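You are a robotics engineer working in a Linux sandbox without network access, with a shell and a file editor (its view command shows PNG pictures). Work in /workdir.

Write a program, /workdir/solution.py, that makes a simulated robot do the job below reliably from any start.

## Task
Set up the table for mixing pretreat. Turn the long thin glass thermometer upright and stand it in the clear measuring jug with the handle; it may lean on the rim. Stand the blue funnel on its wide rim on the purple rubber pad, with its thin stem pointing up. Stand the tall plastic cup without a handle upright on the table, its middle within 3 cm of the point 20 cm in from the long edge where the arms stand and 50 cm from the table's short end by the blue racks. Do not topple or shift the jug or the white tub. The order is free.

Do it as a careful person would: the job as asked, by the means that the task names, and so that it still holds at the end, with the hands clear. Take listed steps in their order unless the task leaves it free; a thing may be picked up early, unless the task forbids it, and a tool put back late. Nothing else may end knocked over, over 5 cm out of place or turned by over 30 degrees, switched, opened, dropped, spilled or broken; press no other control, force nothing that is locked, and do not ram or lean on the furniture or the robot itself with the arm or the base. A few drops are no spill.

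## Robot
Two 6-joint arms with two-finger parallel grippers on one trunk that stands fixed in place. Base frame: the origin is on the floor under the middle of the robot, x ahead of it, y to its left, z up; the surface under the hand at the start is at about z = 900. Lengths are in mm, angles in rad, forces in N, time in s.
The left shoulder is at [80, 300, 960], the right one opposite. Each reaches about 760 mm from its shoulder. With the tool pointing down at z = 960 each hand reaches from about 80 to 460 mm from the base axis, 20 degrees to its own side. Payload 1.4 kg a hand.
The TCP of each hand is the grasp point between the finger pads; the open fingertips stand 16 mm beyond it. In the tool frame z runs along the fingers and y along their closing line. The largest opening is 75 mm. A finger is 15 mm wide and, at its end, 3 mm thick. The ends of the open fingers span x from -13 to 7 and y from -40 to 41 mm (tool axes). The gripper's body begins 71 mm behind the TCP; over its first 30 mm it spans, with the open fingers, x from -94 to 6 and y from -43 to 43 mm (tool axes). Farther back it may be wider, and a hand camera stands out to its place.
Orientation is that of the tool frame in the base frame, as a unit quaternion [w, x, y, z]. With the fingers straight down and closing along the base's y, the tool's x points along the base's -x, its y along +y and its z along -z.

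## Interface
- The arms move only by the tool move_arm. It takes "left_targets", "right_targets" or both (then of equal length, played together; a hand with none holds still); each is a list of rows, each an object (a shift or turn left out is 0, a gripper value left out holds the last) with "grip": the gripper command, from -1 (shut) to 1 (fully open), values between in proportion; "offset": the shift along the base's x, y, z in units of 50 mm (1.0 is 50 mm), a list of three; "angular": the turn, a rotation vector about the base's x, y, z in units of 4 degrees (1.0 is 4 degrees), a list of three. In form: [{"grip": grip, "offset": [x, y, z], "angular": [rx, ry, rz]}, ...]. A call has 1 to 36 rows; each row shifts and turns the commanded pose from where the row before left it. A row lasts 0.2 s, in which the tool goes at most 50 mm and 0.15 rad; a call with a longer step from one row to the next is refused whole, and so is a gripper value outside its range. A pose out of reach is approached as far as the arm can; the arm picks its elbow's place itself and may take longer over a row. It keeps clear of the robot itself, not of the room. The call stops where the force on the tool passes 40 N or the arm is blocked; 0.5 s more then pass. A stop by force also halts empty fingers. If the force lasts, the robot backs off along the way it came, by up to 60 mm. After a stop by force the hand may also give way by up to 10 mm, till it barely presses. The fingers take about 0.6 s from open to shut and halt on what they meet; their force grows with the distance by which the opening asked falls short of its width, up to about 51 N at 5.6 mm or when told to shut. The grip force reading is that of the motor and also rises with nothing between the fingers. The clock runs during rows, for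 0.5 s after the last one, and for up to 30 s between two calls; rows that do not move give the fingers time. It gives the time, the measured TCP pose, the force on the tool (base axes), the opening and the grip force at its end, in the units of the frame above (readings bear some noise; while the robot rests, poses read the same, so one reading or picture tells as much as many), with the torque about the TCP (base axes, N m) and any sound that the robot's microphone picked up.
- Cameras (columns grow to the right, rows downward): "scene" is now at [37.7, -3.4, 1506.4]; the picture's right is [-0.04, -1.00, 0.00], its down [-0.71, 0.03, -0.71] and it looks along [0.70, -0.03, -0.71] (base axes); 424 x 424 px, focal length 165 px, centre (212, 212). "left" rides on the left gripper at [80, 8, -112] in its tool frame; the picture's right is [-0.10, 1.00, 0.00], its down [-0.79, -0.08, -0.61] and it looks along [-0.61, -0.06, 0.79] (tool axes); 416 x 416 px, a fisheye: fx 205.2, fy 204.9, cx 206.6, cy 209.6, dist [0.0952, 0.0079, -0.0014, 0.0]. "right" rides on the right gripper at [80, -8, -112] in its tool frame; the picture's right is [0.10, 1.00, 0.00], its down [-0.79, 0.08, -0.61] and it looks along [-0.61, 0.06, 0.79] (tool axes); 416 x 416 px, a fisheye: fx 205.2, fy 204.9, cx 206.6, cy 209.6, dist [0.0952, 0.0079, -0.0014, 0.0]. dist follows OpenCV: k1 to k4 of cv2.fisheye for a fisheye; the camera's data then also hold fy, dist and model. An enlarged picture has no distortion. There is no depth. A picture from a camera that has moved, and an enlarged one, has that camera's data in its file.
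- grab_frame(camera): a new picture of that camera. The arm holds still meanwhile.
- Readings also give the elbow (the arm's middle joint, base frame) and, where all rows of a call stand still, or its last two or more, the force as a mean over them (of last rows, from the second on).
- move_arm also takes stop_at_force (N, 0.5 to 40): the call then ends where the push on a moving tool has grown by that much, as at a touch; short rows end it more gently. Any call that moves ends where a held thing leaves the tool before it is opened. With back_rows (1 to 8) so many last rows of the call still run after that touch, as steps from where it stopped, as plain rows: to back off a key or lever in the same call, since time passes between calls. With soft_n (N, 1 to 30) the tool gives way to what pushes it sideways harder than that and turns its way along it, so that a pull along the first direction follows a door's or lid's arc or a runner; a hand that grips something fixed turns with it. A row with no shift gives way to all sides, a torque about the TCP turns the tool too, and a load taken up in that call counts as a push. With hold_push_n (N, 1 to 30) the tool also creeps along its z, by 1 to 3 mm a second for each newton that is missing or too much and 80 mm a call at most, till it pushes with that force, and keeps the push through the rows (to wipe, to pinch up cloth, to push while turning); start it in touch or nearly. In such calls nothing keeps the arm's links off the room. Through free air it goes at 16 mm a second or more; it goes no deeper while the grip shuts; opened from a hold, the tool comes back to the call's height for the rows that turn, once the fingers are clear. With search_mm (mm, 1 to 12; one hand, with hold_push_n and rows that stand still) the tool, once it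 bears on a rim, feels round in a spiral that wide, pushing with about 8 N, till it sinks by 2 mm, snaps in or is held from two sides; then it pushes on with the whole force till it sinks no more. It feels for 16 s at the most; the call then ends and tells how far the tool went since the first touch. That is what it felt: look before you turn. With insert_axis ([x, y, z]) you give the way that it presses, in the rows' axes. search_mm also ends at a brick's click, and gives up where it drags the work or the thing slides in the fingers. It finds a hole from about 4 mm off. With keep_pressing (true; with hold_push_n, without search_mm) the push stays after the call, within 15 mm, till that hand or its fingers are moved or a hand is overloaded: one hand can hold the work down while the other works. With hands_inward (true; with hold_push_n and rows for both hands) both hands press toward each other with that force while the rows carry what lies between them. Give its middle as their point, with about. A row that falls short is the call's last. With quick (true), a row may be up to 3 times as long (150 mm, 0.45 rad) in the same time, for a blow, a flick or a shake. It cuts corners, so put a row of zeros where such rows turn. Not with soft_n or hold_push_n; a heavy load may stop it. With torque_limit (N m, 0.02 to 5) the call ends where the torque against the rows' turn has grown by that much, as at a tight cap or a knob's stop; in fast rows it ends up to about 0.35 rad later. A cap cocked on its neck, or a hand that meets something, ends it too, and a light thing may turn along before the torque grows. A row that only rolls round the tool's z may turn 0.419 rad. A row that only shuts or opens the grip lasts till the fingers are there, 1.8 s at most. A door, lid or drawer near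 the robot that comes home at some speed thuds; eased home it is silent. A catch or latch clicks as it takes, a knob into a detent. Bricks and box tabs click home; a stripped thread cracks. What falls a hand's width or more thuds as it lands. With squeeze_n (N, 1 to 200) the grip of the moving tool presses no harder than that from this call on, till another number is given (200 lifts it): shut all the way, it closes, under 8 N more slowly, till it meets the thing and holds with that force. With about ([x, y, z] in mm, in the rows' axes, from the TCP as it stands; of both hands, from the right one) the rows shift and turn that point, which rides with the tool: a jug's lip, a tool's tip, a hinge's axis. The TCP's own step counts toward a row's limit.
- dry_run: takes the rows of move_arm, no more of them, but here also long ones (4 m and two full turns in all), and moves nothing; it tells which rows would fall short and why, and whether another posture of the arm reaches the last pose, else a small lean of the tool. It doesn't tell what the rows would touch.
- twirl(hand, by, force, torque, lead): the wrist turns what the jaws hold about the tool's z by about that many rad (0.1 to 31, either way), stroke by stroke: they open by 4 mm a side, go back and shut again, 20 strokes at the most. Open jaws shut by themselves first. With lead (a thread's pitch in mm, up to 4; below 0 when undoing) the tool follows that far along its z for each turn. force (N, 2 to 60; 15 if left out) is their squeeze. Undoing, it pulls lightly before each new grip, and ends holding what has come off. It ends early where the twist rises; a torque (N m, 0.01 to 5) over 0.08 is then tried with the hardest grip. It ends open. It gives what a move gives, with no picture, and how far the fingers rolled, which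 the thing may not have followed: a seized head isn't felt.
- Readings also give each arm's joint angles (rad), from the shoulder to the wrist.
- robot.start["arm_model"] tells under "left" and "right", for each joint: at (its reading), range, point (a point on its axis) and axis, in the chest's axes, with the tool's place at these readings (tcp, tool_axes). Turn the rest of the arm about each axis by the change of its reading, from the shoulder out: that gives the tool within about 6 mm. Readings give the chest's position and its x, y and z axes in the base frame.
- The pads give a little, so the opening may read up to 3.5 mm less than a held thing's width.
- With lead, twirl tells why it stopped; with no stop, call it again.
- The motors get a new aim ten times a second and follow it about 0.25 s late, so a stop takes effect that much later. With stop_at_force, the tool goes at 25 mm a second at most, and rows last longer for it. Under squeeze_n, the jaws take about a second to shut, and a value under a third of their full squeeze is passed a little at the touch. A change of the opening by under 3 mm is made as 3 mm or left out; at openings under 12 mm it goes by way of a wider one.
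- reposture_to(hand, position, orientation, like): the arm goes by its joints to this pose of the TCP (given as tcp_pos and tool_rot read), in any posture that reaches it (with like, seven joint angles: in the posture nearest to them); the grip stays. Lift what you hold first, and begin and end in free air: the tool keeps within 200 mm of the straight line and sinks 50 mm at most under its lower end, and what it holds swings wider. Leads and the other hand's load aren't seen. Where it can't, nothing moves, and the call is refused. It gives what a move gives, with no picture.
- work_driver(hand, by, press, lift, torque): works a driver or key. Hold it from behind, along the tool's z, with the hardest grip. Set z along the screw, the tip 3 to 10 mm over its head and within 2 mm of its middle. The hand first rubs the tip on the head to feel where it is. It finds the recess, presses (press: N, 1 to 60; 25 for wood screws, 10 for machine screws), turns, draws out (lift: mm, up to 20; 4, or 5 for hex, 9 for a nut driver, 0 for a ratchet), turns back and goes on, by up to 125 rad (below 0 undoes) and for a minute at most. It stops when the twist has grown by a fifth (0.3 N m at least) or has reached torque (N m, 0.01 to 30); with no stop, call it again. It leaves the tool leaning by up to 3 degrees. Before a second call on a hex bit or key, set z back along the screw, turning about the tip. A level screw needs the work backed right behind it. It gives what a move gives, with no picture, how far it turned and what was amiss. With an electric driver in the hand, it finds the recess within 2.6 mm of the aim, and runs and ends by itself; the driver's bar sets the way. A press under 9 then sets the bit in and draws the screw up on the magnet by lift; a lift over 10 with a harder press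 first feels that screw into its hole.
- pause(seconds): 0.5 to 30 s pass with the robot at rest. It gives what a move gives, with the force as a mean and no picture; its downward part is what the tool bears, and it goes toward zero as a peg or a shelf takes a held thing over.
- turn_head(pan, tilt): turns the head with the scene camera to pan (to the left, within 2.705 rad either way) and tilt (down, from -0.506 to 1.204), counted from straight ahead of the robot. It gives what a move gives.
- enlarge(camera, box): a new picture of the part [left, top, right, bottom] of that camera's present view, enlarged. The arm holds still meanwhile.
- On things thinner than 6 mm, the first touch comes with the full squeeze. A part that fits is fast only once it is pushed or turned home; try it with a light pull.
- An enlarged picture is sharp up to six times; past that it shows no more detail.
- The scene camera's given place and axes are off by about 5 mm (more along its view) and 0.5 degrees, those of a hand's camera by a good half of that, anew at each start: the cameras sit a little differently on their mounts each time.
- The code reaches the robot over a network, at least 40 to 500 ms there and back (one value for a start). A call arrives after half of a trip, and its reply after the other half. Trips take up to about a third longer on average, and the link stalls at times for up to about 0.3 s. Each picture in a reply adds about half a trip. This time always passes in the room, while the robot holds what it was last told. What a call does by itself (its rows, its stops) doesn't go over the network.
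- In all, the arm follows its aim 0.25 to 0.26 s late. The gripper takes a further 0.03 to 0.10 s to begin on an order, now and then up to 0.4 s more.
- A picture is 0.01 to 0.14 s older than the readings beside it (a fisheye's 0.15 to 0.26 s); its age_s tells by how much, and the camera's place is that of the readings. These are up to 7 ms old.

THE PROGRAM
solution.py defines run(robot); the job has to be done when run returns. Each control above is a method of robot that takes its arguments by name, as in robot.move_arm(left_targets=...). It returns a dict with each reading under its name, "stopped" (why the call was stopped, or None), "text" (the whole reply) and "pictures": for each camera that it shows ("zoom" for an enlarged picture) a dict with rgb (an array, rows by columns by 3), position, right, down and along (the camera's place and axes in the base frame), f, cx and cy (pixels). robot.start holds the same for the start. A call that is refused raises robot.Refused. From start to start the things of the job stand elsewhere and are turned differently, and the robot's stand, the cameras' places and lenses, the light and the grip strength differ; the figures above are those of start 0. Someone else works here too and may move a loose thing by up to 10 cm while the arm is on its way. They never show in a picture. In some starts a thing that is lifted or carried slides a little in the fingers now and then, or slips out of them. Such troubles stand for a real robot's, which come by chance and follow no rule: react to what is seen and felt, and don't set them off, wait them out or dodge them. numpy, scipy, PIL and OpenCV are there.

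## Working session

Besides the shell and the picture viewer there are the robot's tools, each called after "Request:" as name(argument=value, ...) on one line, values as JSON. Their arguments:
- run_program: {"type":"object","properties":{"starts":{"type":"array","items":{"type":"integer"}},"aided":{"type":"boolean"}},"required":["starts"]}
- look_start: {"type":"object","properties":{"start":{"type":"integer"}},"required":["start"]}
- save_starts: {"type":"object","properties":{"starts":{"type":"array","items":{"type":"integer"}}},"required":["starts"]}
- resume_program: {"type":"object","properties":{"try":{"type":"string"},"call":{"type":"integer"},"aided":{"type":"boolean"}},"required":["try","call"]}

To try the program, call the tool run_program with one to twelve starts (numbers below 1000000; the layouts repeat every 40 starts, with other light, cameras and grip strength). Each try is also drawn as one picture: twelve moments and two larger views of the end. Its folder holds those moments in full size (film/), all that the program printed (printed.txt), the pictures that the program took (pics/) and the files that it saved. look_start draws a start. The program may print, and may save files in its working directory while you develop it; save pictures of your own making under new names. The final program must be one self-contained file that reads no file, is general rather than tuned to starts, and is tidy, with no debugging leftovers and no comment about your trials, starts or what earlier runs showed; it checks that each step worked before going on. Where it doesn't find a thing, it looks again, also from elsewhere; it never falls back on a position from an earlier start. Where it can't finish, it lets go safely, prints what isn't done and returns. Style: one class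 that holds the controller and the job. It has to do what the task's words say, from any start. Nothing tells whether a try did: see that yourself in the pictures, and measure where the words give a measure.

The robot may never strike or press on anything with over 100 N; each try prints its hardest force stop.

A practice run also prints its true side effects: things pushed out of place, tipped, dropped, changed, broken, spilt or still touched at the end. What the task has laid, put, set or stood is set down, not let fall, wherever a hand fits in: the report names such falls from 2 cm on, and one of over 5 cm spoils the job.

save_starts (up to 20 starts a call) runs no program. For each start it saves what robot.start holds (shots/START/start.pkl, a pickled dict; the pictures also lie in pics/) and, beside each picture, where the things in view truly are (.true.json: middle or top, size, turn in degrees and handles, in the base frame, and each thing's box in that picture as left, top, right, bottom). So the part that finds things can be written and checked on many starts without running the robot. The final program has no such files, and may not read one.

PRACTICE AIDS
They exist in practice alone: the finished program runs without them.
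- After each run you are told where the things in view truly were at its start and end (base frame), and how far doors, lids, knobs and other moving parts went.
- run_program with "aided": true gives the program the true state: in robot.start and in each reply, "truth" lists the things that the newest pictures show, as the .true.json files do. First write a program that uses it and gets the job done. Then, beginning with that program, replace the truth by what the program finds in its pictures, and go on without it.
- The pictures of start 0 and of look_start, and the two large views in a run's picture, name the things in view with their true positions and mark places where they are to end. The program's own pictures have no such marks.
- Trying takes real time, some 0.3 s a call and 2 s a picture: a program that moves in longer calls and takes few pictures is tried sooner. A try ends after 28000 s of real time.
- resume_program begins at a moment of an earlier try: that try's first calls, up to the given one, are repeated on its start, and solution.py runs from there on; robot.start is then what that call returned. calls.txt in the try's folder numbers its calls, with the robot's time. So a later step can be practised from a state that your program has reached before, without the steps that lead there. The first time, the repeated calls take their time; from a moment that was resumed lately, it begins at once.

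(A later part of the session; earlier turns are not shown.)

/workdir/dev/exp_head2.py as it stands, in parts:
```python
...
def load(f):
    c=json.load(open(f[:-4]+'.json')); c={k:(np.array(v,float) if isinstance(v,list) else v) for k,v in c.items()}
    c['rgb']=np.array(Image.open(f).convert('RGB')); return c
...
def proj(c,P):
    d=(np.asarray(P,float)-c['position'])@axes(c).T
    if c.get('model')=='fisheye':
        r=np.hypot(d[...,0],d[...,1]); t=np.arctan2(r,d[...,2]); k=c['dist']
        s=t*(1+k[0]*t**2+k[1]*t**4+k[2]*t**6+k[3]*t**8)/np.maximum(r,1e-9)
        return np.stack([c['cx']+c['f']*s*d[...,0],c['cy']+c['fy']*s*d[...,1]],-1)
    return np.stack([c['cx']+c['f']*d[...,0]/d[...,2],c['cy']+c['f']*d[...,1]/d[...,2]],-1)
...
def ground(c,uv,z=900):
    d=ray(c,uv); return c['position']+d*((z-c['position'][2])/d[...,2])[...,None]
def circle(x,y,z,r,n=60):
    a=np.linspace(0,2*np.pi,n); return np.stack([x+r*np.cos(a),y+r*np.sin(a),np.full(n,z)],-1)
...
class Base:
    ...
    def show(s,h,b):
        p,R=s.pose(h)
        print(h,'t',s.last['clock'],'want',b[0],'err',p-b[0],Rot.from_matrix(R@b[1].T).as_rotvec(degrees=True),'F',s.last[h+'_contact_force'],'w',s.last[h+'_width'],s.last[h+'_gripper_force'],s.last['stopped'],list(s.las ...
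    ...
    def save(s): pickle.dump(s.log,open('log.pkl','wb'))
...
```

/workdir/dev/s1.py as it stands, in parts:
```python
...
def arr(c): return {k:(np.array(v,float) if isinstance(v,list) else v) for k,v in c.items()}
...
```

View /workdir/m.png

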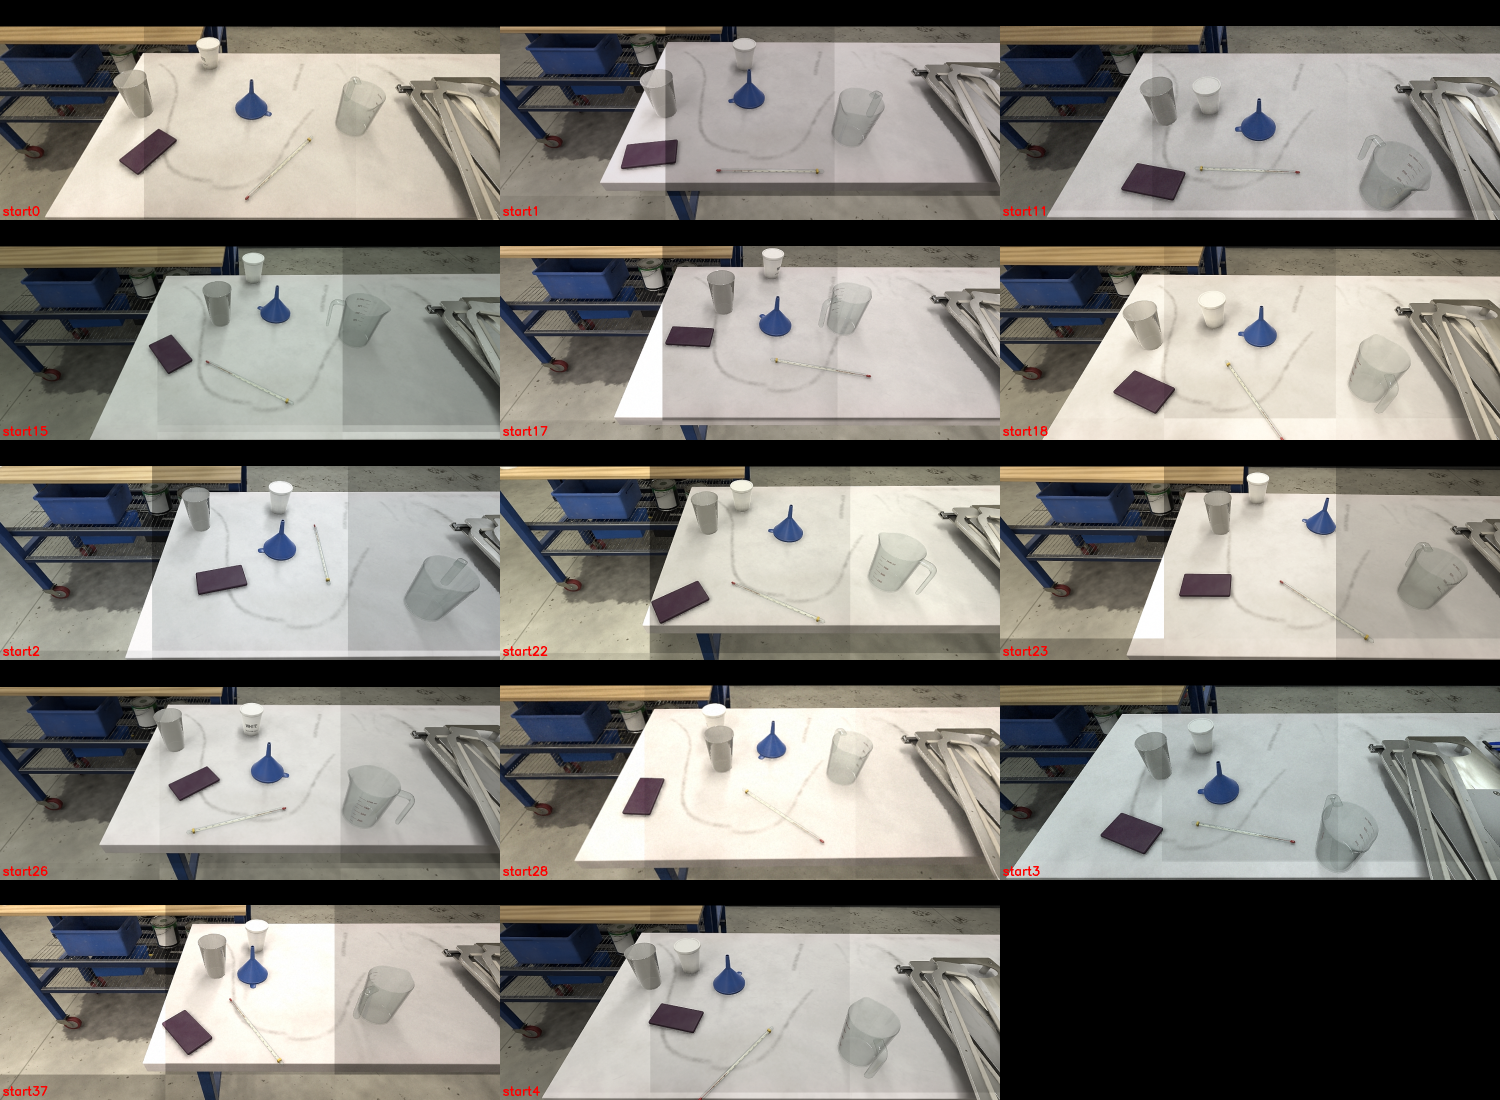

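```bash
cd /workdir; cat > dev/s2.py <<'E'
from s1 import *
out=[]
for s in (11,28,37):
    d=pickle.load(open(f'runs/012_start{s}/survey.pkl','rb'))
    out.append(np.hstack([d['zoom'][n]['rgb'] for n in ('lab thermometer','measuring jug','plastic cup')]))
Image.fromarray(np.vstack(out[:2])).save('m.png')
for f in sorted(glob.glob('runs/01[12]_*/survey.pkl')):
    d=pickle.load(open(f,'rb')); c=arr(d['zoom']['lab thermometer']); t=[t for t in d['truth'] if 'therm' in t['name']][0]
    L=np.log(cv2.GaussianBlur(c['rgb'].astype(np.float32),(0,0),1)+12); L-=np.median(L.reshape(-1,3),0)
    e=np.array([np.cos(np.radians(t['yaw'])),np.sin(np.radians(t['yaw'])),0]); o=[]
    for sg,F in ((-1,L[...,0]-(L[...,1]+L[...,2])/2),(1,(L[...,0]+L[...,1])/2-L[...,2])):
        u=proj(c,np.array(t['centre'])+sg*e*138); m=np.zeros(F.shape,np.uint8); cv2.circle(m,(int(u[0]),int(u[1])),40,1,-1); G=F*m
        y,x=np.nonzero(G>0.5*G.max()); j=np.unravel_index(G.argmax(),G.shape); o+=[ground(c,[x.mean()+.5,y.mean()+.5],905),len(x),L[j]]
    print(f[9:-11],round(c['f']),'len',np.linalg.norm(o[0]-o[3]).round(1),'mid',(((o[0]+o[3])/2-t['centre'])@e).round(1),o[1],o[2],o[4],o[5],t['size'])
E
python3 dev/s2.py
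```

```text
start0 843 len 275.9 mid -0.4 73 [-0.52 -1.43 -1.46] 84 [-0.5  -0.65 -1.31] [300.0, 11.0, 11.0]
start1 827 len 277.1 mid -6.1 72 [-0.53 -1.28 -1.3 ] 109 [-0.51 -0.67 -1.41] [300.0, 11.0, 11.0]
start11 817 len 270.9 mid -2.6 68 [-0.49 -1.29 -1.3 ] 91 [-0.53 -0.68 -1.39] [300.0, 11.0, 11.0]
start15 852 len 269.9 mid -1.5 56 [-0.36 -1.04 -1.03] 103 [-0.41 -0.56 -1.32] [300.0, 11.0, 11.0]
start17 882 len 274.2 mid -4.5 72 [-0.42 -1.39 -1.43] 83 [-0.36 -0.51 -1.23] [300.0, 11.0, 11.0]
start18 808 len 274.3 mid -3.8 100 [-0.51 -1.43 -1.49] 84 [-0.42 -0.56 -1.23] [300.0, 11.0, 11.0]
start2 1024 len 277.3 mid -21.8 34 [-0.5  -1.37 -1.38] 144 [-0.58 -0.72 -1.47] [300.0, 11.0, 11.0]
start22 861 len 269.0 mid 1.0 61 [-0.37 -1.1  -1.12] 107 [-0.36 -0.51 -1.3 ] [300.0, 11.0, 11.0]
start23 830 len 273.3 mid -12.6 59 [-0.3  -0.98 -0.98] 127 [-0.47 -0.62 -1.41] [300.0, 11.0, 11.0]
start26 863 len 274.3 mid -0.6 60 [-0.44 -1.36 -1.38] 102 [-0.47 -0.63 -1.37] [300.0, 11.0, 11.0]
start28 868 len 274.2 mid 1.7 96 [-0.58 -1.17 -1.21] 87 [-0.34 -0.48 -1.09] [300.0, 11.0, 11.0]
start3 817 len 272.3 mid -3.4 79 [-0.3  -1.19 -1.19] 105 [-0.49 -0.63 -1.31] [300.0, 11.0, 11.0]
start37 895 len 272.9 mid -1.2 35 [-0.45 -1.38 -1.41] 136 [-0.37 -0.53 -1.27] [300.0, 11.0, 11.0]
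start4 791 len 274.7 mid -3.5 106 [-0.62 -1.71 -1.76] 86 [-0.47 -0.61 -1.28] [300.0, 11.0, 11.0]
```

View /workdir/m.png

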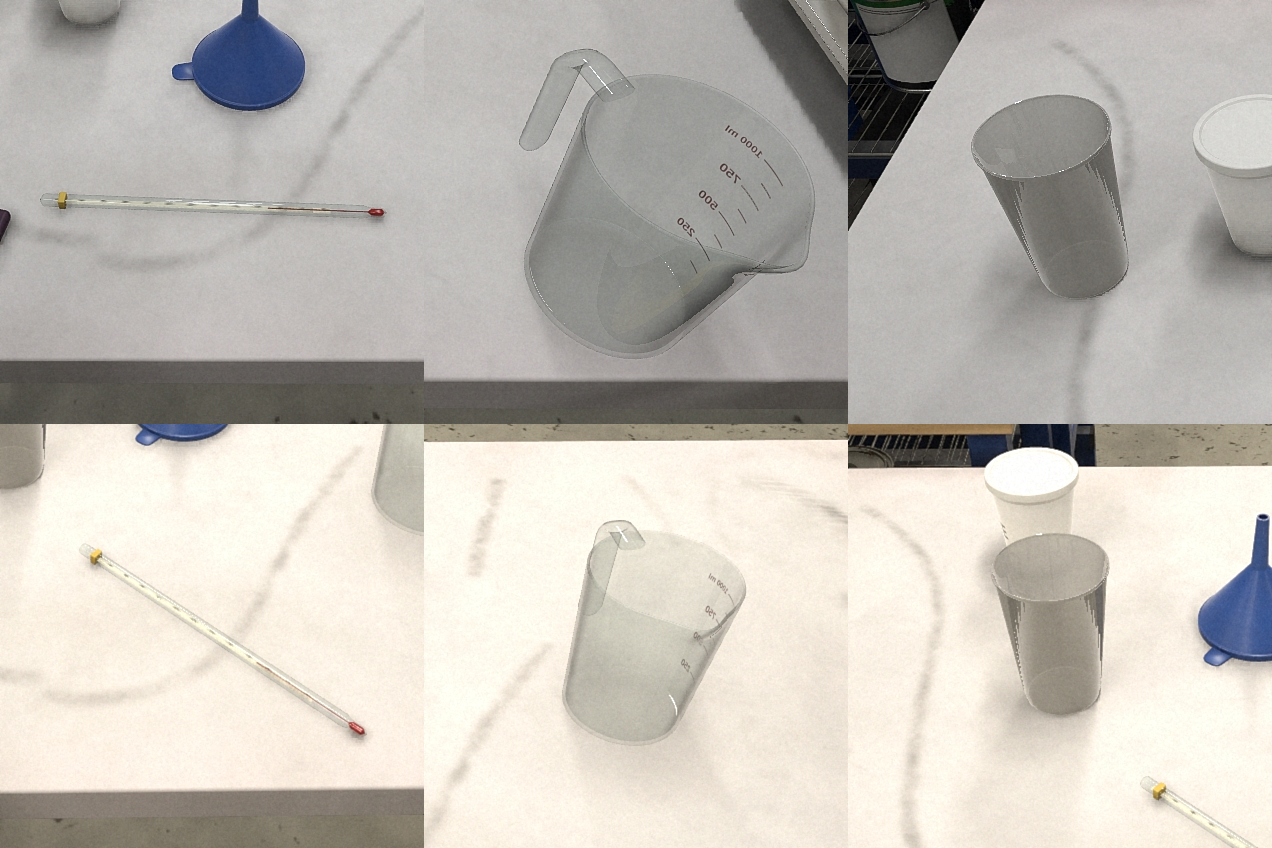

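```bash
mkdir -p /workdir/src; cd /workdir/src; cat > a_head.py <<'E'
"""Sets the table for mixing pretreat: thermometer into the jug, funnel onto the pad, cup onto its spot.

Lengths are in mm and angles in radians unless a name or comment says degrees.
"""
import itertools

import cv2
import numpy as np
from scipy.spatial.transform import Rotation

UP = np.array([0.0, 0.0, 1.0])
TABLE_Z = 900.0
TABLE_DEPTH = 760.0
WORK_LENGTH = 1000.0            # of free table, from the short end to the sleeve press
PRESS_TOP = 1045.0
SPOT_IN, SPOT_ALONG = 200.0, 500.0

# Turned things as (radius, height) from the foot up.
PROFILE = {
    'cup': [(35.0, 0.0), (47.0, 136.0), (48.7, 138.5)],
    'funnel': [(57.5, 0.0), (57.5, 4.0), (8.0, 70.0), (5.6, 125.0)],
    'jug': [(50.0, 0.0), (60.0, 145.0)],
    'tub': [(32.0, 0.0), (44.0, 98.0), (48.0, 98.1), (48.0, 107.0)],
}
PAD_SIZE = (150.0, 85.0, 12.0)
ROD_LENGTH, ROD_RADIUS = 300.0, 5.0
BULB_AT, COLLAR_AT = 8.5, 281.5     # from the thermometer's lower end

SIDE = {'left': 1.0, 'right': -1.0}
JOINT_LOW = np.array([-2.0, -1.50, 0.29, -1.50, -1.45, -2.02])
JOINT_HIGH = np.array([2.0, 2.02, 2.95, 1.50, 1.45, 2.02])
JOINT_FRICTION = np.array([0.001, 0.013, 0.010, 0.009, 0.0015, 0.001])
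JOINT_PLAY = np.radians([0.6, 0.7, 0.9, 2.5, 2.5, 4.0])     # between a reading and the true angle
WRIST_TO_TCP = np.array([44.0, 0.0, 166.3])
MAX_OPENING = 75.0


class PretreatTable:
    """Looks at the table, plans one transfer, makes it, and looks again till all three things stand right."""

E
cat > b_optics.py <<'E'
    # ------------------------------------------------------------------ optics

    @staticmethod
    def unit(v):
        return v / np.maximum(np.linalg.norm(v, axis=-1, keepdims=True), 1e-9)

    @staticmethod
    def heading(angle):
        return np.stack([np.cos(angle), np.sin(angle), np.zeros_like(angle)], -1)

    @staticmethod
    def as_view(shot):
        """A picture with its camera; 'tone' is the smoothed logarithm of its colours."""
        rgb = np.asarray(shot['rgb'], np.float32)
        return {'eye': np.array(shot['position'], float),
                'axes': np.array([shot['right'], shot['down'], shot['along']], float),
                'focal': np.array([shot['f'], shot.get('fy', shot['f'])], float),
                'centre': np.array([shot['cx'], shot['cy']], float),
                'dist': shot['dist'] if shot.get('model') == 'fisheye' else None,
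                'tone': cv2.GaussianBlur(np.log(rgb + 12), (0, 0), 0.8),
                'hidden': np.zeros(rgb.shape[:2], bool)}

    @staticmethod
    def displaced(view, change):
        """The view with its camera shifted by change[:3] and turned by change[3:6] degrees."""
        turn = Rotation.from_rotvec(change[3:6], degrees=True).as_matrix()
        return dict(view, eye=view['eye'] + change[:3], axes=view['axes'] @ turn.T)

    @staticmethod
    def project(view, points):
        d = (np.asarray(points, float) - view['eye']) @ view['axes'].T
        if view['dist'] is None:
            return view['centre'] + view['focal'] * d[..., :2] / np.maximum(d[..., 2:], 1.0)
        r = np.maximum(np.linalg.norm(d[..., :2], axis=-1, keepdims=True), 1e-9)
        angle = np.arctan2(r, d[..., 2:])
        bent = angle * np.polyval([*view['dist'][::-1], 1.0], angle ** 2)
        return view['centre'] + view['focal'] * d[..., :2] * bent / r

    def ray(self, view, pixels):
        xy = (np.asarray(pixels, float) - view['centre']) / view['focal']
        depth = np.ones_like(xy[..., :1])
        if view['dist'] is not None:
            angle = bent = np.maximum(np.linalg.norm(xy, axis=-1, keepdims=True), 1e-9)
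            for _ in range(8):
                angle = bent / np.polyval([*view['dist'][::-1], 1.0], angle ** 2)
            xy, depth = xy * np.sin(angle) / bent, np.cos(angle)
        return self.unit(np.concatenate([xy, depth], -1) @ view['axes'])

    def cast(self, view, pixels, height):
        """Where the pixels' rays come down to that height."""
        d = self.ray(view, pixels)
        return view['eye'] + d * (height - view['eye'][2]) / np.minimum(d[..., 2:], -1e-3)

    @staticmethod
    def sample(image, pixels):
        """The image's values at a two-dimensional array of pixels."""
        grid = np.clip(pixels - 0.5, -9, 9999).astype(np.float32)
        return cv2.remap(image, grid[..., 0], grid[..., 1], cv2.INTER_LINEAR, borderMode=cv2.BORDER_REPLICATE)

    @staticmethod
    def in_sight(view, pixels):
        size = np.array(view['hidden'].shape[::-1])
        at = np.clip(pixels, 0, size - 1).astype(int)
        return ((pixels > 3) & (pixels < size - 3)).all(-1) & ~view['hidden'][at[..., 1], at[..., 0]]

    def trace(self, view, points, tangents):
        """Pixels of an outline and its outward normals in the picture."""
        pixels = self.project(view, points)
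        along = self.unit(self.project(view, points + 0.1 * tangents) - pixels)
        return pixels, np.stack([-along[..., 1], along[..., 0]], -1)

    def segment(self, a, b, step):
        t = np.arange(0.5, np.linalg.norm(b - a) / step) * step
        way = self.unit(b - a)
        return a + np.outer(t, way), np.tile(way, (len(t), 1))

    def outline(self, name, foot, eye, step):
        """Points and tangents of the outline of an upright turned thing, and of its top rim."""
        profile = np.array(PROFILE[name])
        offset = eye - foot
        far, bearing = np.hypot(*offset[:2]), np.arctan2(offset[1], offset[0])
        rises = np.diff(np.vstack([[0, 0], profile, [0, profile[-1, 1]]]), axis=0)
        points, tangents = [], []
        for k, (r, z) in enumerate(profile):
            a = np.linspace(0, 2 * np.pi, max(8, int(2 * np.pi * r / step)), endpoint=False)
            below, above = (dz * (far * np.cos(a - bearing) - r) > dr * (offset[2] - z) for dr, dz in rises[k:k + 2])
            convex = rises[k, 0] * rises[k + 1, 1] > rises[k, 1] * rises[k + 1, 0]
            shown = ((below != above) & convex) | (k == len(profile) - 1 and r > 10)
            points.append(r * self.heading(a[shown]) + z * UP)
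            tangents.append(self.heading(a[shown] + np.pi / 2) * np.where(above & ~below, -1, 1)[shown, None]
                            * (-1 if k == len(profile) - 1 and offset[2] < z else 1))
        for (r, z), (dr, dz) in zip(profile[:-1], rises[1:-1]):
            cosine = (r + dr / dz * (offset[2] - z)) / far
            for side in (1, -1) if abs(cosine) < 1 and dz > step else ():
                out = self.heading(bearing + side * np.arccos(cosine))
                p, t = self.segment(r * out + z * UP, (r + dr) * out + (z + dz) * UP, step)
                points.append(p)
                tangents.append(side * t)
        return foot + np.vstack(points), np.vstack(tangents)

    def nearest_edges(self, view, pixels, normals, width):
        """For each pixel, how far along its normal the likeliest edge lies, and how well it shows (0 to 1)."""
        steps = np.arange(-np.ceil(2 * width) - 1, np.ceil(2 * width) + 1.1, 0.5)
        line = pixels[:, None] + steps[:, None] * normals[:, None]
        sideways = 1.2 * (normals[:, None, ::-1] * [-1, 1])
        tone = sum(self.sample(view['tone'], line + k * sideways) for k in (-1, 0, 1)) / 3
        slope = np.sqrt(((tone[:, 3:-1] - tone[:, 1:-3]) ** 2).mean(-1))
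        left, mid, right, steps = slope[:, :-2], slope[:, 1:-1], slope[:, 2:], steps[3:-3]
        merit = ((mid >= left) & (mid > right)) * mid ** 2 / (mid ** 2 + 0.03 ** 2) * np.exp(-0.5 * (steps / width) ** 2)
        best = np.arange(len(merit)), merit.argmax(1)
        between = (left - right)[best] / np.minimum((left - 2 * mid + right)[best], -1e-9)
        return steps[best[1]] + 0.25 * np.clip(between, -2, 2), merit[best] * self.in_sight(view, pixels)

    def fit_edges(self, model, start, spread, widths, prior=None):
        """Adjusts parameters till the outlines that model(x, x_held) lists as (view, points, tangents) lie on edges.

        Returns the parameters and, for each outline, how well it is borne out (0 to 1).
        """
        x, spread = np.array(start, float), np.array(spread, float)
        prior = x.copy() if prior is None else prior
        for width in widths:
            parts = model(x, x)
            traces = [self.trace(*part) for part in parts]
            found = [self.nearest_edges(part[0], *trace, width) for part, trace in zip(parts, traces)]
            gap, merit = (np.concatenate(column) for column in zip(*found))
            pixels, normals = (np.vstack(column) for column in zip(*traces))
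            jacobian = np.array([
                ((np.vstack([self.project(v, p) for v, p, _ in model(x + nudge, x)]) - pixels) * normals).sum(1)
                for nudge in np.diag(0.01 * spread)]).T / (0.01 * spread)
            step = np.zeros(len(x))
            for _ in range(3):
                weight = merit / (1 + ((gap - jacobian @ step) / (0.7 * width)) ** 2) / (0.5 * (width + 1) ** 2)
                step = np.linalg.solve(jacobian.T @ (jacobian * weight[:, None]) + np.diag(spread ** -2),
                                       jacobian.T @ (weight * gap) + (prior - x) / spread ** 2)
            x += step
        seen = [max(self.in_sight(part[0], trace[0]).sum(), 12) for part, trace in zip(parts, traces)]
        return x, [merit.sum() / count for (_, merit), count in zip(found, seen)]

    def stitch(self, tiles):
        """One view from enlargements of the same picture, with their exposures matched."""
        focal = tiles[0]['focal']
        corners = np.array([(np.array(c) - t['centre']) * focal / t['focal']
                            for t in tiles for c in ((0, 0), t['hidden'].shape[::-1])])
        centre, size = -corners.min(0), tuple(int(n) for n in np.ptp(corners, axis=0))
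        total, weights = np.zeros((*size[::-1], 3), np.float32), np.zeros((*size[::-1], 1), np.float32)
        for tile in tiles:
            scale = focal / tile['focal']
            warp = np.c_[np.diag(scale), centre - scale * tile['centre'] + (scale - 1) / 2]
            tone = cv2.warpAffine(tile['tone'], warp, size, borderMode=cv2.BORDER_REPLICATE)
            cover = cv2.dilate(cv2.warpAffine(np.ones(tile['hidden'].shape, np.uint8), warp, size), np.ones((5, 5)))
            weight = np.minimum(cv2.distanceTransform(cover, cv2.DIST_L1, 3), 200)[..., None] ** 2
            shared = (weights * weight)[..., 0] > 0
            if shared.any():
                tone += np.median(total[shared] / weights[shared] - tone[shared], axis=0)
            total += tone * weight
            weights += weight
        return dict(tiles[0], centre=centre, tone=total / np.maximum(weights, 1e-6), hidden=weights[..., 0] < 5)

E
cat > c_find.py <<'E'
    # ------------------------------------------------------------------ finding things

    def on_table(self, x, y):
        """The point x in from the near edge and y along from the short end."""
        return self.corner + np.multiply.outer(x, self.inward) + np.multiply.outer(y, np.cross(self.inward, UP))

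    def edge_gap(self, points):
        """How far inside the free part of the table the points lie."""
        x, y = (points - self.corner) @ self.inward, (points - self.corner) @ np.cross(self.inward, UP)
        return np.minimum(np.minimum(x, TABLE_DEPTH - x), np.minimum(y, WORK_LENGTH - y))

    def table_edges(self, corner, inward):
        along = np.cross(inward, UP)
        far = corner + TABLE_DEPTH * inward
        return [self.segment(corner, corner + WORK_LENGTH * along, 12), self.segment(corner, far, 12),
                self.segment(far, far + WORK_LENGTH * along, 12)]

    def find_table(self, view):
        """Finds the table's corner by the racks, and how far the scene camera sits from where it is said to."""
        light = view['tone'].mean(-1)

        def rise(points, way):
            inside, outside = (self.sample(light, self.project(view, points + k * np.array(way))) for k in (1, -1))
            return np.clip(inside - outside, -0.1, 0.25).mean(1)

        xs, ys = np.arange(180.0, 620.0, 3.0), np.arange(50.0, 900.0, 3.0)
        lines = np.stack(np.broadcast_arrays(xs[:, None], np.linspace(-350, 200, 60), TABLE_Z), -1)
        far = rise(lines + [TABLE_DEPTH, 0, 0], (-18, 0, 0))
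        near = xs[(rise(lines, (7, 0, 0)) + cv2.dilate(far, np.ones((15, 1)))[:, 0]).argmax()]
        lines = np.stack(np.broadcast_arrays(near + np.linspace(30, 720, 60), ys[:, None], TABLE_Z), -1)
        end = ys[(rise(lines, (0, -8, 0)) + rise(lines, (0, -30, 0))).argmax()]

        def model(x, _):
            edges = self.table_edges(np.array([x[6], x[7], TABLE_Z]), self.heading(x[8]))
            return [(self.displaced(view, x), *edge) for edge in edges]

        x, merits = self.fit_edges(model, [0] * 6 + [near, end, 0], [3, 3, 3, 0.4, 0.4, 0.4, 30, 30, 0.005],
                                   (8, 6, 4, 3, 2, 1.5, 1))
        if min(merits) < 0.35:
            return False
        self.head_error, self.corner, self.inward = x[:6], np.array([x[6], x[7], TABLE_Z]), self.heading(x[8])
        return True

    def tint(self, view):
        """The view's tone against that of the bare table."""
        spots = self.on_table(*np.meshgrid(np.arange(10, TABLE_DEPTH, 15), np.arange(10, WORK_LENGTH, 15)))
        pixels = self.project(view, spots)
        tones = self.sample(view['tone'], pixels)[self.in_sight(view, pixels)]
        if len(tones) < 20:
            tones = view['tone'].reshape(-1, 3)
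        return view['tone'] - np.median(tones[tones.sum(1) >= np.median(tones.sum(1))], axis=0)

    def patches(self, view, colour):
        """Patches of a colour as (strength, pixels), the strongest first."""
        red, green, blue = np.moveaxis(self.tint(view), -1, 0)
        excess = {'red': np.minimum(red - green, red - blue) - 0.5 * np.abs(green - blue) - 0.25,
                  'yellow': np.minimum(red - blue, green - blue) - 0.27,
                  'blue': np.minimum(blue - red - 0.35, blue - green - 0.2),
                  'purple': np.minimum(np.minimum(red, blue) - green - 0.08, -0.6 - green)}[colour]
        count, labels, stats, _ = cv2.connectedComponentsWithStats(((excess > 0) & ~view['hidden']).astype(np.uint8))
        strengths = np.bincount(labels.ravel(), np.maximum(excess, 0).ravel(), count)
        order = [k for k in np.argsort(-strengths) if k > 0 and stats[k, cv2.CC_STAT_AREA] >= 3]
        return [(strengths[k], np.argwhere(labels == k)[:, ::-1] + 0.5) for k in order[:60]]

    def rank_places(self, view, name, feet):
        """How well the outline of an upright cup, jug or tub shows with its foot at each of these places."""
        (r0, _), (r1, height) = PROFILE[name][0], PROFILE[name][-1]
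        offset = view['eye'] - feet
        bearing = np.arctan2(offset[:, 1], offset[:, 0])[:, None]
        half = np.arccos(np.clip((r0 + (r1 - r0) / height * offset[:, 2:]) / np.hypot(offset[:, :1], offset[:, 1:2]), -1, 1))
        around = np.linspace(0, 2 * np.pi, 16, endpoint=False)
        up = np.linspace(0.08, 0.88, 7)[:, None]
        left, right, base = self.heading(bearing + half), self.heading(bearing - half), bearing + half * np.linspace(-1, 1, 9)
        wall = [(out * (r0 + (r1 - r0) * up) + height * up * UP, out * (r1 - r0) + height * UP + 0 * up) for out in (left, right)]
        rings = [(r0 * self.heading(base), self.heading(base + np.pi / 2)),
                 (r1 * self.heading(bearing + around) + height * UP, self.heading(bearing + around + np.pi / 2))]
        points, tangents = (np.concatenate(column, axis=1) for column in zip(*wall, *rings))
        pixels, normals = self.trace(view, feet[:, None] + points, tangents)
        light = cv2.GaussianBlur(view['tone'].mean(-1), (0, 0), 0.9)
        slope = self.sample(np.dstack(np.gradient(light)[::-1]), pixels)
        aligned = (slope * normals).sum(-1) ** 2
        total = (slope ** 2).sum(-1)
        return ((2 * aligned - total) / (total + 0.008 ** 2) * self.in_sight(view, pixels)).mean(1)

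    def fit_upright(self, view, name, foot):
        """The foot of an upright thing that stands about there, and how well its outline shows."""
        def model(x, held):
            points, tangents = self.outline(name, np.append(held, foot[2]), view['eye'], 4)
            return [(view, points + np.append(x - held, 0), tangents)]

        scale = view['focal'][0] / np.linalg.norm(foot - view['eye'])
        x, (merit,) = self.fit_edges(model, foot[:2], [15, 15], [max(1.2, scale * w) for w in (8, 5, 3, 2, 1.5, 1.5)])
        return np.append(x, foot[2]), merit

    def find_vessels(self, view, known):
        """Feet of the cup, the jug and the tub, as far as they show; no two things share a place."""
        feet = self.on_table(*np.meshgrid(np.arange(25, TABLE_DEPTH - 20, 5), np.arange(25, WORK_LENGTH, 6))).reshape(-1, 3)
        leads = []
        for name in ('cup', 'jug', 'tub'):
            merit = self.rank_places(view, name, feet)
            for _ in range(3):
                best = feet[merit.argmax()]
                foot = self.fit_upright(view, name, best)[0]
                leads.append((self.rank_places(view, name, foot[None])[0], name, foot))
                merit[np.linalg.norm(feet - best, axis=1) < 40] = -1
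        found = {}
        for merit, name, foot in sorted(leads, key=lambda lead: -lead[0]):
            if merit > 0.33 and name not in found and all(np.hypot(*(foot - f)[:2]) > 75 for f in [*known, *found.values()]):
                found[name] = foot
        self.leads = leads
        return found

    def find_funnel(self, view, pad):
        """The foot of the funnel where it stands on its rim, on the table or on the pad."""
        for _, pixels in self.patches(view, 'blue'):
            middle = self.cast(view, pixels.mean(0), TABLE_Z + 25)
            area = len(pixels) * (np.linalg.norm(middle - view['eye']) / view['focal'][0]) ** 2
            if self.edge_gap(middle) > 0 and 3000 < area < 16000:
                on_pad = pad is not None and self.pad_gap(pad, middle) < 40
                foot, merit = self.fit_upright(view, 'funnel', np.append(middle[:2], TABLE_Z + on_pad * PAD_SIZE[2]))
                if merit > 0.55:
                    return foot
        return None

    def pad_gap(self, pad, point):
        """How far the point lies outside the pad, seen from above; below zero inside it."""
        offset = point - pad[0]
        return max(abs(offset @ pad[1]) - PAD_SIZE[0] / 2, abs(offset @ np.cross(pad[1], UP)) - PAD_SIZE[1] / 2)

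    def find_pad(self, view):
        """The middle of the pad's top and the direction of its length, from those parts of it that show."""
        top = TABLE_Z + PAD_SIZE[2]
        parts = [self.cast(view, pixels, top - 4) for _, pixels in self.patches(view, 'purple') if len(pixels) > 25]
        parts = [p for p in parts if self.edge_gap(p.mean(0)) > 0]
        if not parts:
            return None
        cloud = np.vstack([p for p in parts if np.linalg.norm(p.mean(0) - parts[0].mean(0)) < 165])
        (x, y), (length, width), degrees = cv2.minAreaRect(cloud[:, :2].astype(np.float32))
        if not (125 < max(length, width) < 190 and 65 < min(length, width) < 125):
            return None
        return np.array([x, y, top]), self.heading(np.radians(degrees + 90 * (width > length)))

    def find_lying_rod(self, view):
        """The lower end of the thermometer and its direction, where it lies on the table."""
        marks = []
        for colour in ('red', 'yellow'):
            spots = [(strength, self.cast(view, pixels.mean(0), TABLE_Z + ROD_RADIUS), len(pixels))
                     for strength, pixels in self.patches(view, colour)]
            marks.append([(strength, p) for strength, p, count in spots if self.edge_gap(p) > -100
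                          and count * (np.linalg.norm(p - view['eye']) / view['focal'][0]) ** 2 < 700])
        pairs = [(a * b, bulb, collar) for a, bulb in marks[0] for b, collar in marks[1]
                 if abs(np.linalg.norm(collar - bulb) - COLLAR_AT + BULB_AT) < 20 and self.edge_gap((bulb + collar) / 2) > 0]
        if not pairs:
            return None
        _, bulb, collar = max(pairs, key=lambda pair: pair[0])
        way = self.unit(collar - bulb)
        return (bulb + collar) / 2 - way * (BULB_AT + COLLAR_AT) / 2, way

E
cd ..; cat > dev/t10.py <<'E'
import sys,glob,pickle,time,numpy as np
np.set_printoptions(precision=1,suppress=True,linewidth=200)
exec(''.join(open('src/'+f).read() for f in ('a_head.py','b_optics.py','c_find.py')))
for f in sorted(glob.glob('runs/01[12]_*/survey.pkl')):
    d=pickle.load(open(f,'rb')); J=PretreatTable(); t0=time.time(); T={t['name']:t for t in d['truth']}
    tl=[J.as_view(t) for t in d['tiles']]; v=J.stitch([tl[i] for i in (1,0,2,4,3,5)])
    ok=J.find_table(v); v=J.displaced(v,J.head_error); o=[f[9:-11],ok,J.corner[:2],J.head_error]
    pad=J.find_pad(v); fun=J.find_funnel(v,pad); V=J.find_vessels(v,[fun]); rod=J.find_lying_rod(v)
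    def c(n,back=0): return np.array(T[n]['centre'])-back*J.heading(np.radians(T[n]['yaw']))
    E=lambda a,b:None if a is None else (a-b)[:2].round().astype(int)
    print(*o,'pad',pad and E(pad[0],c('rubber pad')),'fun',E(fun,c('funnel',10)),'cup',E(V.get('cup'),c('plastic cup')),'jug',E(V.get('jug'),c('measuring jug',15)),'tub',E(V.get('tub'),c('white ink tub')),'rod',rod and E(rod[0]+150*rod[1],c('lab thermometer')),round(time.time()-t0,1))
    print('     ',' '.join('%s%.2f'%(n[0],m) for m,n,_ in J.leads))
E
python3 dev/t10.py
```

```text
start0 True [299.1 496.4] [ 0.1  0.1 -3.2 -0.1  0.5  0. ] pad [-4 -2] fun [-3  1] cup [-3 -1] jug [-2  2] tub [-4  0] rod [-2  1] 1.6
      c0.82 c0.40 c0.40 j0.78 j0.45 j0.35 t0.64 t0.67 t0.55
start1 True [388.9 400.5] [ 0.2  0.2 -4.5 -0.1  0.8  0. ] pad [-12   1] fun [-11   0] cup [-9  2] jug [-10   0] tub [-8  2] rod [-10   0] 1.7
      c0.92 c0.41 c0.41 j0.86 j0.26 j0.30 t0.58 t0.45 t0.50
start11 True [299.9 495.9] [ 0.  -0.  -0.6 -0.   0.6  0.1] pad [-2 -1] fun [-2  3] cup [-4 -1] jug [-1  6] tub [-1  1] rod [-1  2] 1.7
      c0.95 c0.50 c0.26 j0.72 j0.42 j0.36 t0.51 t0.53 t0.39
start15 True [298.5 392.8] [ 0.  -0.1 -1.8  0.3  0.2  0. ] pad [-5 -6] fun [-4 -3] cup [-6 -4] jug [-3 -1] tub [-6 -3] rod [-2 -2] 1.7
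      c0.89 c0.53 c0.35 j0.84 j0.39 j0.33 t0.64 t0.50 t0.57
start17 True [348.4 348.7] [ 0.1 -0.  -3.5 -0.   0.6  0.1] pad [-5  0] fun [-3  1] cup [-4  0] jug [-3  2] tub [-4  1] rod [-2  1] 1.7
      c0.89 c0.41 c0.37 j0.84 j0.50 j0.33 t0.65 t0.58 t0.54
start18 True [295.9 493.5] [ 0.1  0.  -3.9 -0.4  0.2  0. ] pad [-6 -4] fun [-6 -1] cup [-6 -4] jug [-5  0] tub [-4 -2] rod [-5 -1] 1.4
      c0.92 c0.41 c0.32 j0.75 j0.32 j0.33 t0.60 t0.49 t0.33
start2 True [294.7 299.9] [ 0.1  0.1 -3.8 -0.   0.8 -0.2] pad [-8  2] fun [-6  3] cup [-8  2] jug [-5  5] tub [-6  4] rod [-6  4] 1.6
      c0.83 c0.45 c0.41 j0.88 j0.41 j0.45 t0.72 t0.57 t0.47
start22 True [396.3 297.5] [-0.1 -0.  -0.7  0.4 -0.2  0.1] pad [-5 -1] fun [-6  1] cup [-7 -1] jug [-4  3] tub [-5  0] rod [-3  2] 1.5
      c0.92 c0.46 c0.43 j0.81 j0.44 j0.29 t0.70 t0.56 t0.50
start23 True [302.4 295.9] [ 0.1  0.  -2.9 -0.5  0.5  0.2] pad [ 0 -3] fun [-1 -2] cup [ 0 -3] jug [ 1 -1] tub [-1 -2] rod [ 2 -2] 1.5
      c0.85 c0.53 c0.25 j0.76 j0.30 j0.30 t0.61 t0.66 t0.57
start26 True [390.1 402.4] [-0.   0.  -3.  -0.1  0.3  0. ] pad [-12   2] fun [-9  3] cup [-9  3] jug [-9  1] tub [-6  3] rod [-9  2] 1.6
      c0.86 c0.47 c0.36 j0.81 j0.43 j0.40 t0.64 t0.57 t0.57
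start28 True [345.9 446.6] [ 0.1  0.1 -2.1 -0.   0.4 -0.4] pad [-6 -2] fun [-4  2] cup [-5  0] jug [-1  1] tub [-3  1] rod [-2  0] 1.4
      c0.87 c0.47 c0.23 j0.79 j0.39 j0.42 t0.56 t0.52 t0.43
start3 True [299.2 594. ] [ 0.  -0.  -3.7  0.1  0.3 -0. ] pad [-2 -2] fun [-1  1] cup [-4 -1] jug [1 3] tub [-1  1] rod [-1  1] 1.5
      c0.87 c0.40 c0.44 j0.84 j0.34 j0.30 t0.50 t0.45 t0.44
start37 True [392.3 296.1] [ 0.1 -0.  -3.2  0.4  0.3  0.2] pad [-9 -3] fun [-9 -4] cup [-8 -4] jug [-9 -3] tub [-7 -3] rod [-7 -3] 1.5
      c0.86 c0.39 c0.36 j0.82 j0.38 j0.24 t0.59 t0.56 t0.46
start4 True [296.  496.8] [ 0.   0.2 -4.3 -0.3  0.5  0.1] pad [-7 -1] fun [-6  0] cup [-6 -1] jug [-4  3] tub [-8  2] rod [-5  1] 1.4
      c0.88 c0.36 c0.37 j0.82 j0.41 j0.28 t0.58 t0.57 t0.41
```

```bash
cd /workdir; python3 - <<'E'
import re
p='src/b_optics.py'; s=open(p).read()
s=s.replace("""\"\"\"A picture with its camera; 'tone' is the smoothed logarithm of its colours.\"\"\"""","""\"\"\"A picture with its camera; the colours are smoothed, and raised so that their logarithm is tame.\"\"\"""")
s=s.replace("'tone': cv2.GaussianBlur(np.log(rgb + 12), (0, 0), 0.8),","'rgb': cv2.GaussianBlur(rgb + 12, (0, 0), 0.8),")
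s=s.replace("""        tone = sum(self.sample(view['tone'], line + k * sideways) for k in (-1, 0, 1)) / 3
""","""        tone = sum(self.sample(view['rgb'], line + k * sideways) for k in (-1, 0, 1))
        tone /= tone.mean(1, keepdims=True) + 1
""")
s=s.replace("cv2.warpAffine(tile['tone'], warp","cv2.warpAffine(np.log(tile['rgb']), warp")
s=s.replace("tone=total / np.maximum(weights, 1e-6)","rgb=np.exp(total / np.maximum(weights, 1e-6))")
open(p,'w').write(s)
p='src/c_find.py'; s=open(p).read()
s=s.replace("light = view['tone'].mean(-1)\n\n","light = np.log(view['rgb'].mean(-1))\n\n")
s=s.replace("cv2.GaussianBlur(view['tone'].mean(-1), (0, 0), 0.9)","np.log(cv2.GaussianBlur(view['rgb'].mean(-1), (0, 0), 0.9))")
s=s.replace("""        tones = self.sample(view['tone'], pixels)[self.in_sight(view, pixels)]
        if len(tones) < 20:
            tones = view['tone'].reshape(-1, 3)
        return view['tone'] - np.median(tones[tones.sum(1) >= np.median(tones.sum(1))], axis=0)""","""        tones = self.sample(view['rgb'], pixels)[self.in_sight(view, pixels)]
        if len(tones) < 20:
            tones = view['rgb'].reshape(-1, 3)
        return np.log(view['rgb'] / np.median(tones[tones.sum(1) >= np.median(tones.sum(1))], axis=0))""")
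s=s.replace("The view's tone against that of the bare table.","The logarithm of the view's colours against that of the bare table.")
open(p,'w').write(s)
E
python3 dev/t10.py | grep True
cat > dev/t11.py <<'E'
exec(open('dev/t10.py').read().split('for f in sorted')[0])
# shape refinement: all profile numbers free, camera free, true places fixed
res=[]
for f in sorted(glob.glob('runs/01[12]_*/survey.pkl')):
    d=pickle.load(open(f,'rb')); J=PretreatTable(); T={t['name']:t for t in d['truth']}
    tl=[J.as_view(t) for t in d['tiles']]; v=J.stitch([tl[i] for i in (1,0,2,4,3,5)]); J.find_table(v)
    def c(n,back=0): p=np.array(T[n]['centre'])-back*J.heading(np.radians(T[n]['yaw'])); p[2]=900; return p
    Z={n:J.as_view(z) for n,z in d['zoom'].items()}; cor=np.array([round(J.corner[0]/50)*50,round(J.corner[1]/50)*50,900.])
    def model(x,h):
        o=[]; V=lambda w:J.displaced(w,x)
        o+=[(V(v),*J.segment(cor+[x[6],0,0],cor+[x[6],-1000,0],12)),(V(v),*J.segment(cor+[0,x[7],0],cor+[760,x[7],0],12)),(V(v),*J.segment(cor+[760+x[8],0,0],cor+[760+x[8],-1000,0],12))]
        for n,k,b,w in (('plastic cup','cup',0,None),('funnel','funnel',10,None),('measuring jug','jug',15,None),('white ink tub','tub',0,v)):
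            w=w or Z[n]; P,Tn=J.outline(k,c(n,b),w['eye'],4); i=9+3*['cup','funnel','jug','tub'].index(k); Q=P-c(n,b); r=np.hypot(Q[:,0],Q[:,1]); u=Q[:,2]/PROFILE[k][-1][1]
            P=P+(Q*[1,1,0])/r[:,None]*(x[i]*(1-u)+x[i+1]*u)[:,None]+np.outer(u,UP)*x[i+2]; o.append((V(w),P,Tn))
        return o
    x,m=J.fit_edges(model,np.r_[J.head_error,np.zeros(15)],[3,3,3,.4,.4,.4,5,5,10]+[2,2,3]*4,(8,6,4,3,2,1.5,1,1),prior=np.zeros(21)); res.append(x); print(x[:6],x[6:9],np.round(m,2))
print(np.mean(res,0)); print(np.std(res,0))
E
python3 dev/t11.py
```

```text
start0 True [299.6 497.1] [ 0.1  0.1 -3.4 -0.1  0.5  0. ] pad [-3 -1] fun [-3  1] cup [-3 -1] jug [-2  3] tub [-3  1] rod [-1  2] 2.2
start1 True [389.3 400.4] [ 0.2  0.2 -4.9 -0.1  0.8  0. ] pad [-12   1] fun [-11   1] cup [-9  2] jug [-10   0] tub [-7  2] rod [-10   1] 1.9
start11 True [300.3 496.4] [ 0.  -0.  -0.7  0.   0.6  0.1] pad [-2  0] fun [-2  3] cup [-4  0] jug [0 6] tub [-1  2] rod [-1  3] 1.5
start15 True [299.2 393.6] [ 0.  -0.1 -2.4  0.4  0.2  0. ] pad [-5 -5] fun [-4 -2] cup [-5 -3] jug [-2  0] tub [-4 -2] rod [-1 -1] 1.4
start17 True [348.9 349.4] [ 0.1 -0.  -3.5 -0.   0.6  0.1] pad [-5  0] fun [-3  1] cup [-4  1] jug [-3  3] tub [-3  2] rod [-2  2] 1.6
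start18 True [296.2 493.9] [ 0.1  0.  -3.9 -0.4  0.2  0. ] pad [-6 -4] fun [-6 -1] cup [-6 -4] jug [-5  1] tub [-4 -1] rod [-5 -1] 1.7
start2 True [294.9 299.9] [ 0.1  0.1 -4.  -0.   0.8 -0.2] pad [-8  2] fun [-6  3] cup [-8  2] jug [-5  5] tub [-6  5] rod [-5  4] 1.5
start22 True [396.6 297.6] [-0.1 -0.  -0.8  0.4 -0.2  0.1] pad [-5 -1] fun [-6  1] cup [-7 -1] jug [-4  3] tub [-5  0] rod [-3  2] 1.6
start23 True [302.8 296.2] [ 0.1  0.  -3.  -0.5  0.5  0.2] pad [ 0 -3] fun [-1 -1] cup [ 0 -3] jug [ 1 -1] tub [ 0 -2] rod [ 2 -1] 1.7
start26 True [390.5 402.6] [-0.   0.  -3.4 -0.1  0.3  0. ] pad [-12   3] fun [-9  3] cup [-9  4] jug [-9  1] tub [-6  4] rod [-9  3] 1.4
start28 True [346.5 447.5] [ 0.1  0.1 -2.5  0.1  0.4 -0.4] pad [-5 -1] fun [-4  3] cup [-4  1] jug [-1  2] tub [-3  2] rod [-2  1] 1.5
start3 True [299.6 594.9] [ 0.  -0.  -3.6  0.2  0.3 -0. ] pad [-2 -2] fun [-1  1] cup [-4 -1] jug [1 3] tub [-309  -99] rod [-1  2] 1.6
start37 True [392.7 296. ] [ 0.1 -0.  -3.3  0.4  0.3  0.2] pad [-9 -3] fun [-8 -4] cup [-8 -4] jug [-9 -3] tub [-7 -3] rod [-7 -3] 1.5
start4 True [296.3 496.7] [ 0.   0.2 -4.3 -0.3  0.5  0.1] pad [-7 -1] fun [-6  0] cup [-6 -1] jug [-4  2] tub [-9  2] rod [-4  1] 1.4
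[-1.8 -1.3 -0.9 -0.1  0.4  0. ] [-0.2 -1.4  5.6] [0.9 0.9 0.9 0.8 0.9 0.6 0.7]
[ 6.9  0.8 -7.6 -0.2  0.6 -0. ] [-3.2 -1.5 -0.7] [0.9 0.9 0.8 0.6 0.7 0.6 0.8]
[-1.2 -4.5  3.4  0.1  0.6  0.2] [ 0.2 -2.8  4.9] [0.9 1.  1.  0.8 0.8 0.5 0.6]
[-2.3  1.2  0.9  0.4  0.1  0.1] [-0.8 -1.4  5.5] [1.  1.  0.9 0.8 0.8 0.6 0.8]
[-2.  -0.3 -3.4 -0.1  0.4  0.1] [-0.9 -1.2  5.7] [0.9 1.  0.9 0.8 0.8 0.6 0.8]
[ 0.2  1.1 -0.8 -0.4  0.   0. ] [-1.  -1.7  6.4] [0.9 1.  0.9 0.8 0.8 0.5 0.7]
[ 2.9 -1.4 -4.3 -0.1  0.7 -0.3] [-1.  -2.3  1.4] [0.9 0.9 0.8 0.8 0.6 0.7 0.8]
[-0.8 -0.5  1.5  0.4 -0.4  0.1] [-1.1 -1.2  6.4] [0.9 1.  0.8 0.8 0.9 0.6 0.8]
[-5.1  2.7 -3.9 -0.6  0.2  0.2] [-0.4 -1.2  5.7] [0.9 1.  0.8 0.8 0.9 0.7 0.7]
[ 6.8 -1.8 -9.1 -0.2  0.  -0. ] [-2.8 -3.3 -2.3] [1.  0.9 0.9 0.8 0.7 0.5 0.7]
[-0.2  1.9 -1.6 -0.   0.3 -0.7] [-0.3 -1.8  4.6] [0.9 1.  0.9 0.8 0.9 0.6 0.5]
[-3.7 -1.1 -0.6  0.1  0.2 -0.1] [-1.4 -3.6  5. ] [0.9 1.  1.  0.8 0.9 0.7 0.7]
[ 3.8  2.3 -4.4  0.4  0.1  0.3] [-1.7 -0.5  4.8] [0.9 1.  0.8 0.8 0.8 0.6 0.7]
[ 0.1  0.8 -3.  -0.4  0.3 -0. ] [-0.7 -1.6  6.9] [0.9 0.9 1.  0.9 0.9 0.7 0.7]
[ 0.3 -0.  -2.4 -0.   0.3 -0.  -1.1 -1.8  4.3 -0.   0.1 -0.  -0.1  0.2  0.5  0.1 -0.4 -0.9 -0.8 -1.   1.2]
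[3.5 1.9 3.3 0.3 0.3 0.2 0.9 0.8 2.7 0.3 0.2 1.  0.7 0.2 1.  0.5 0.6 0.7 1.1 0.3 1.1]
```

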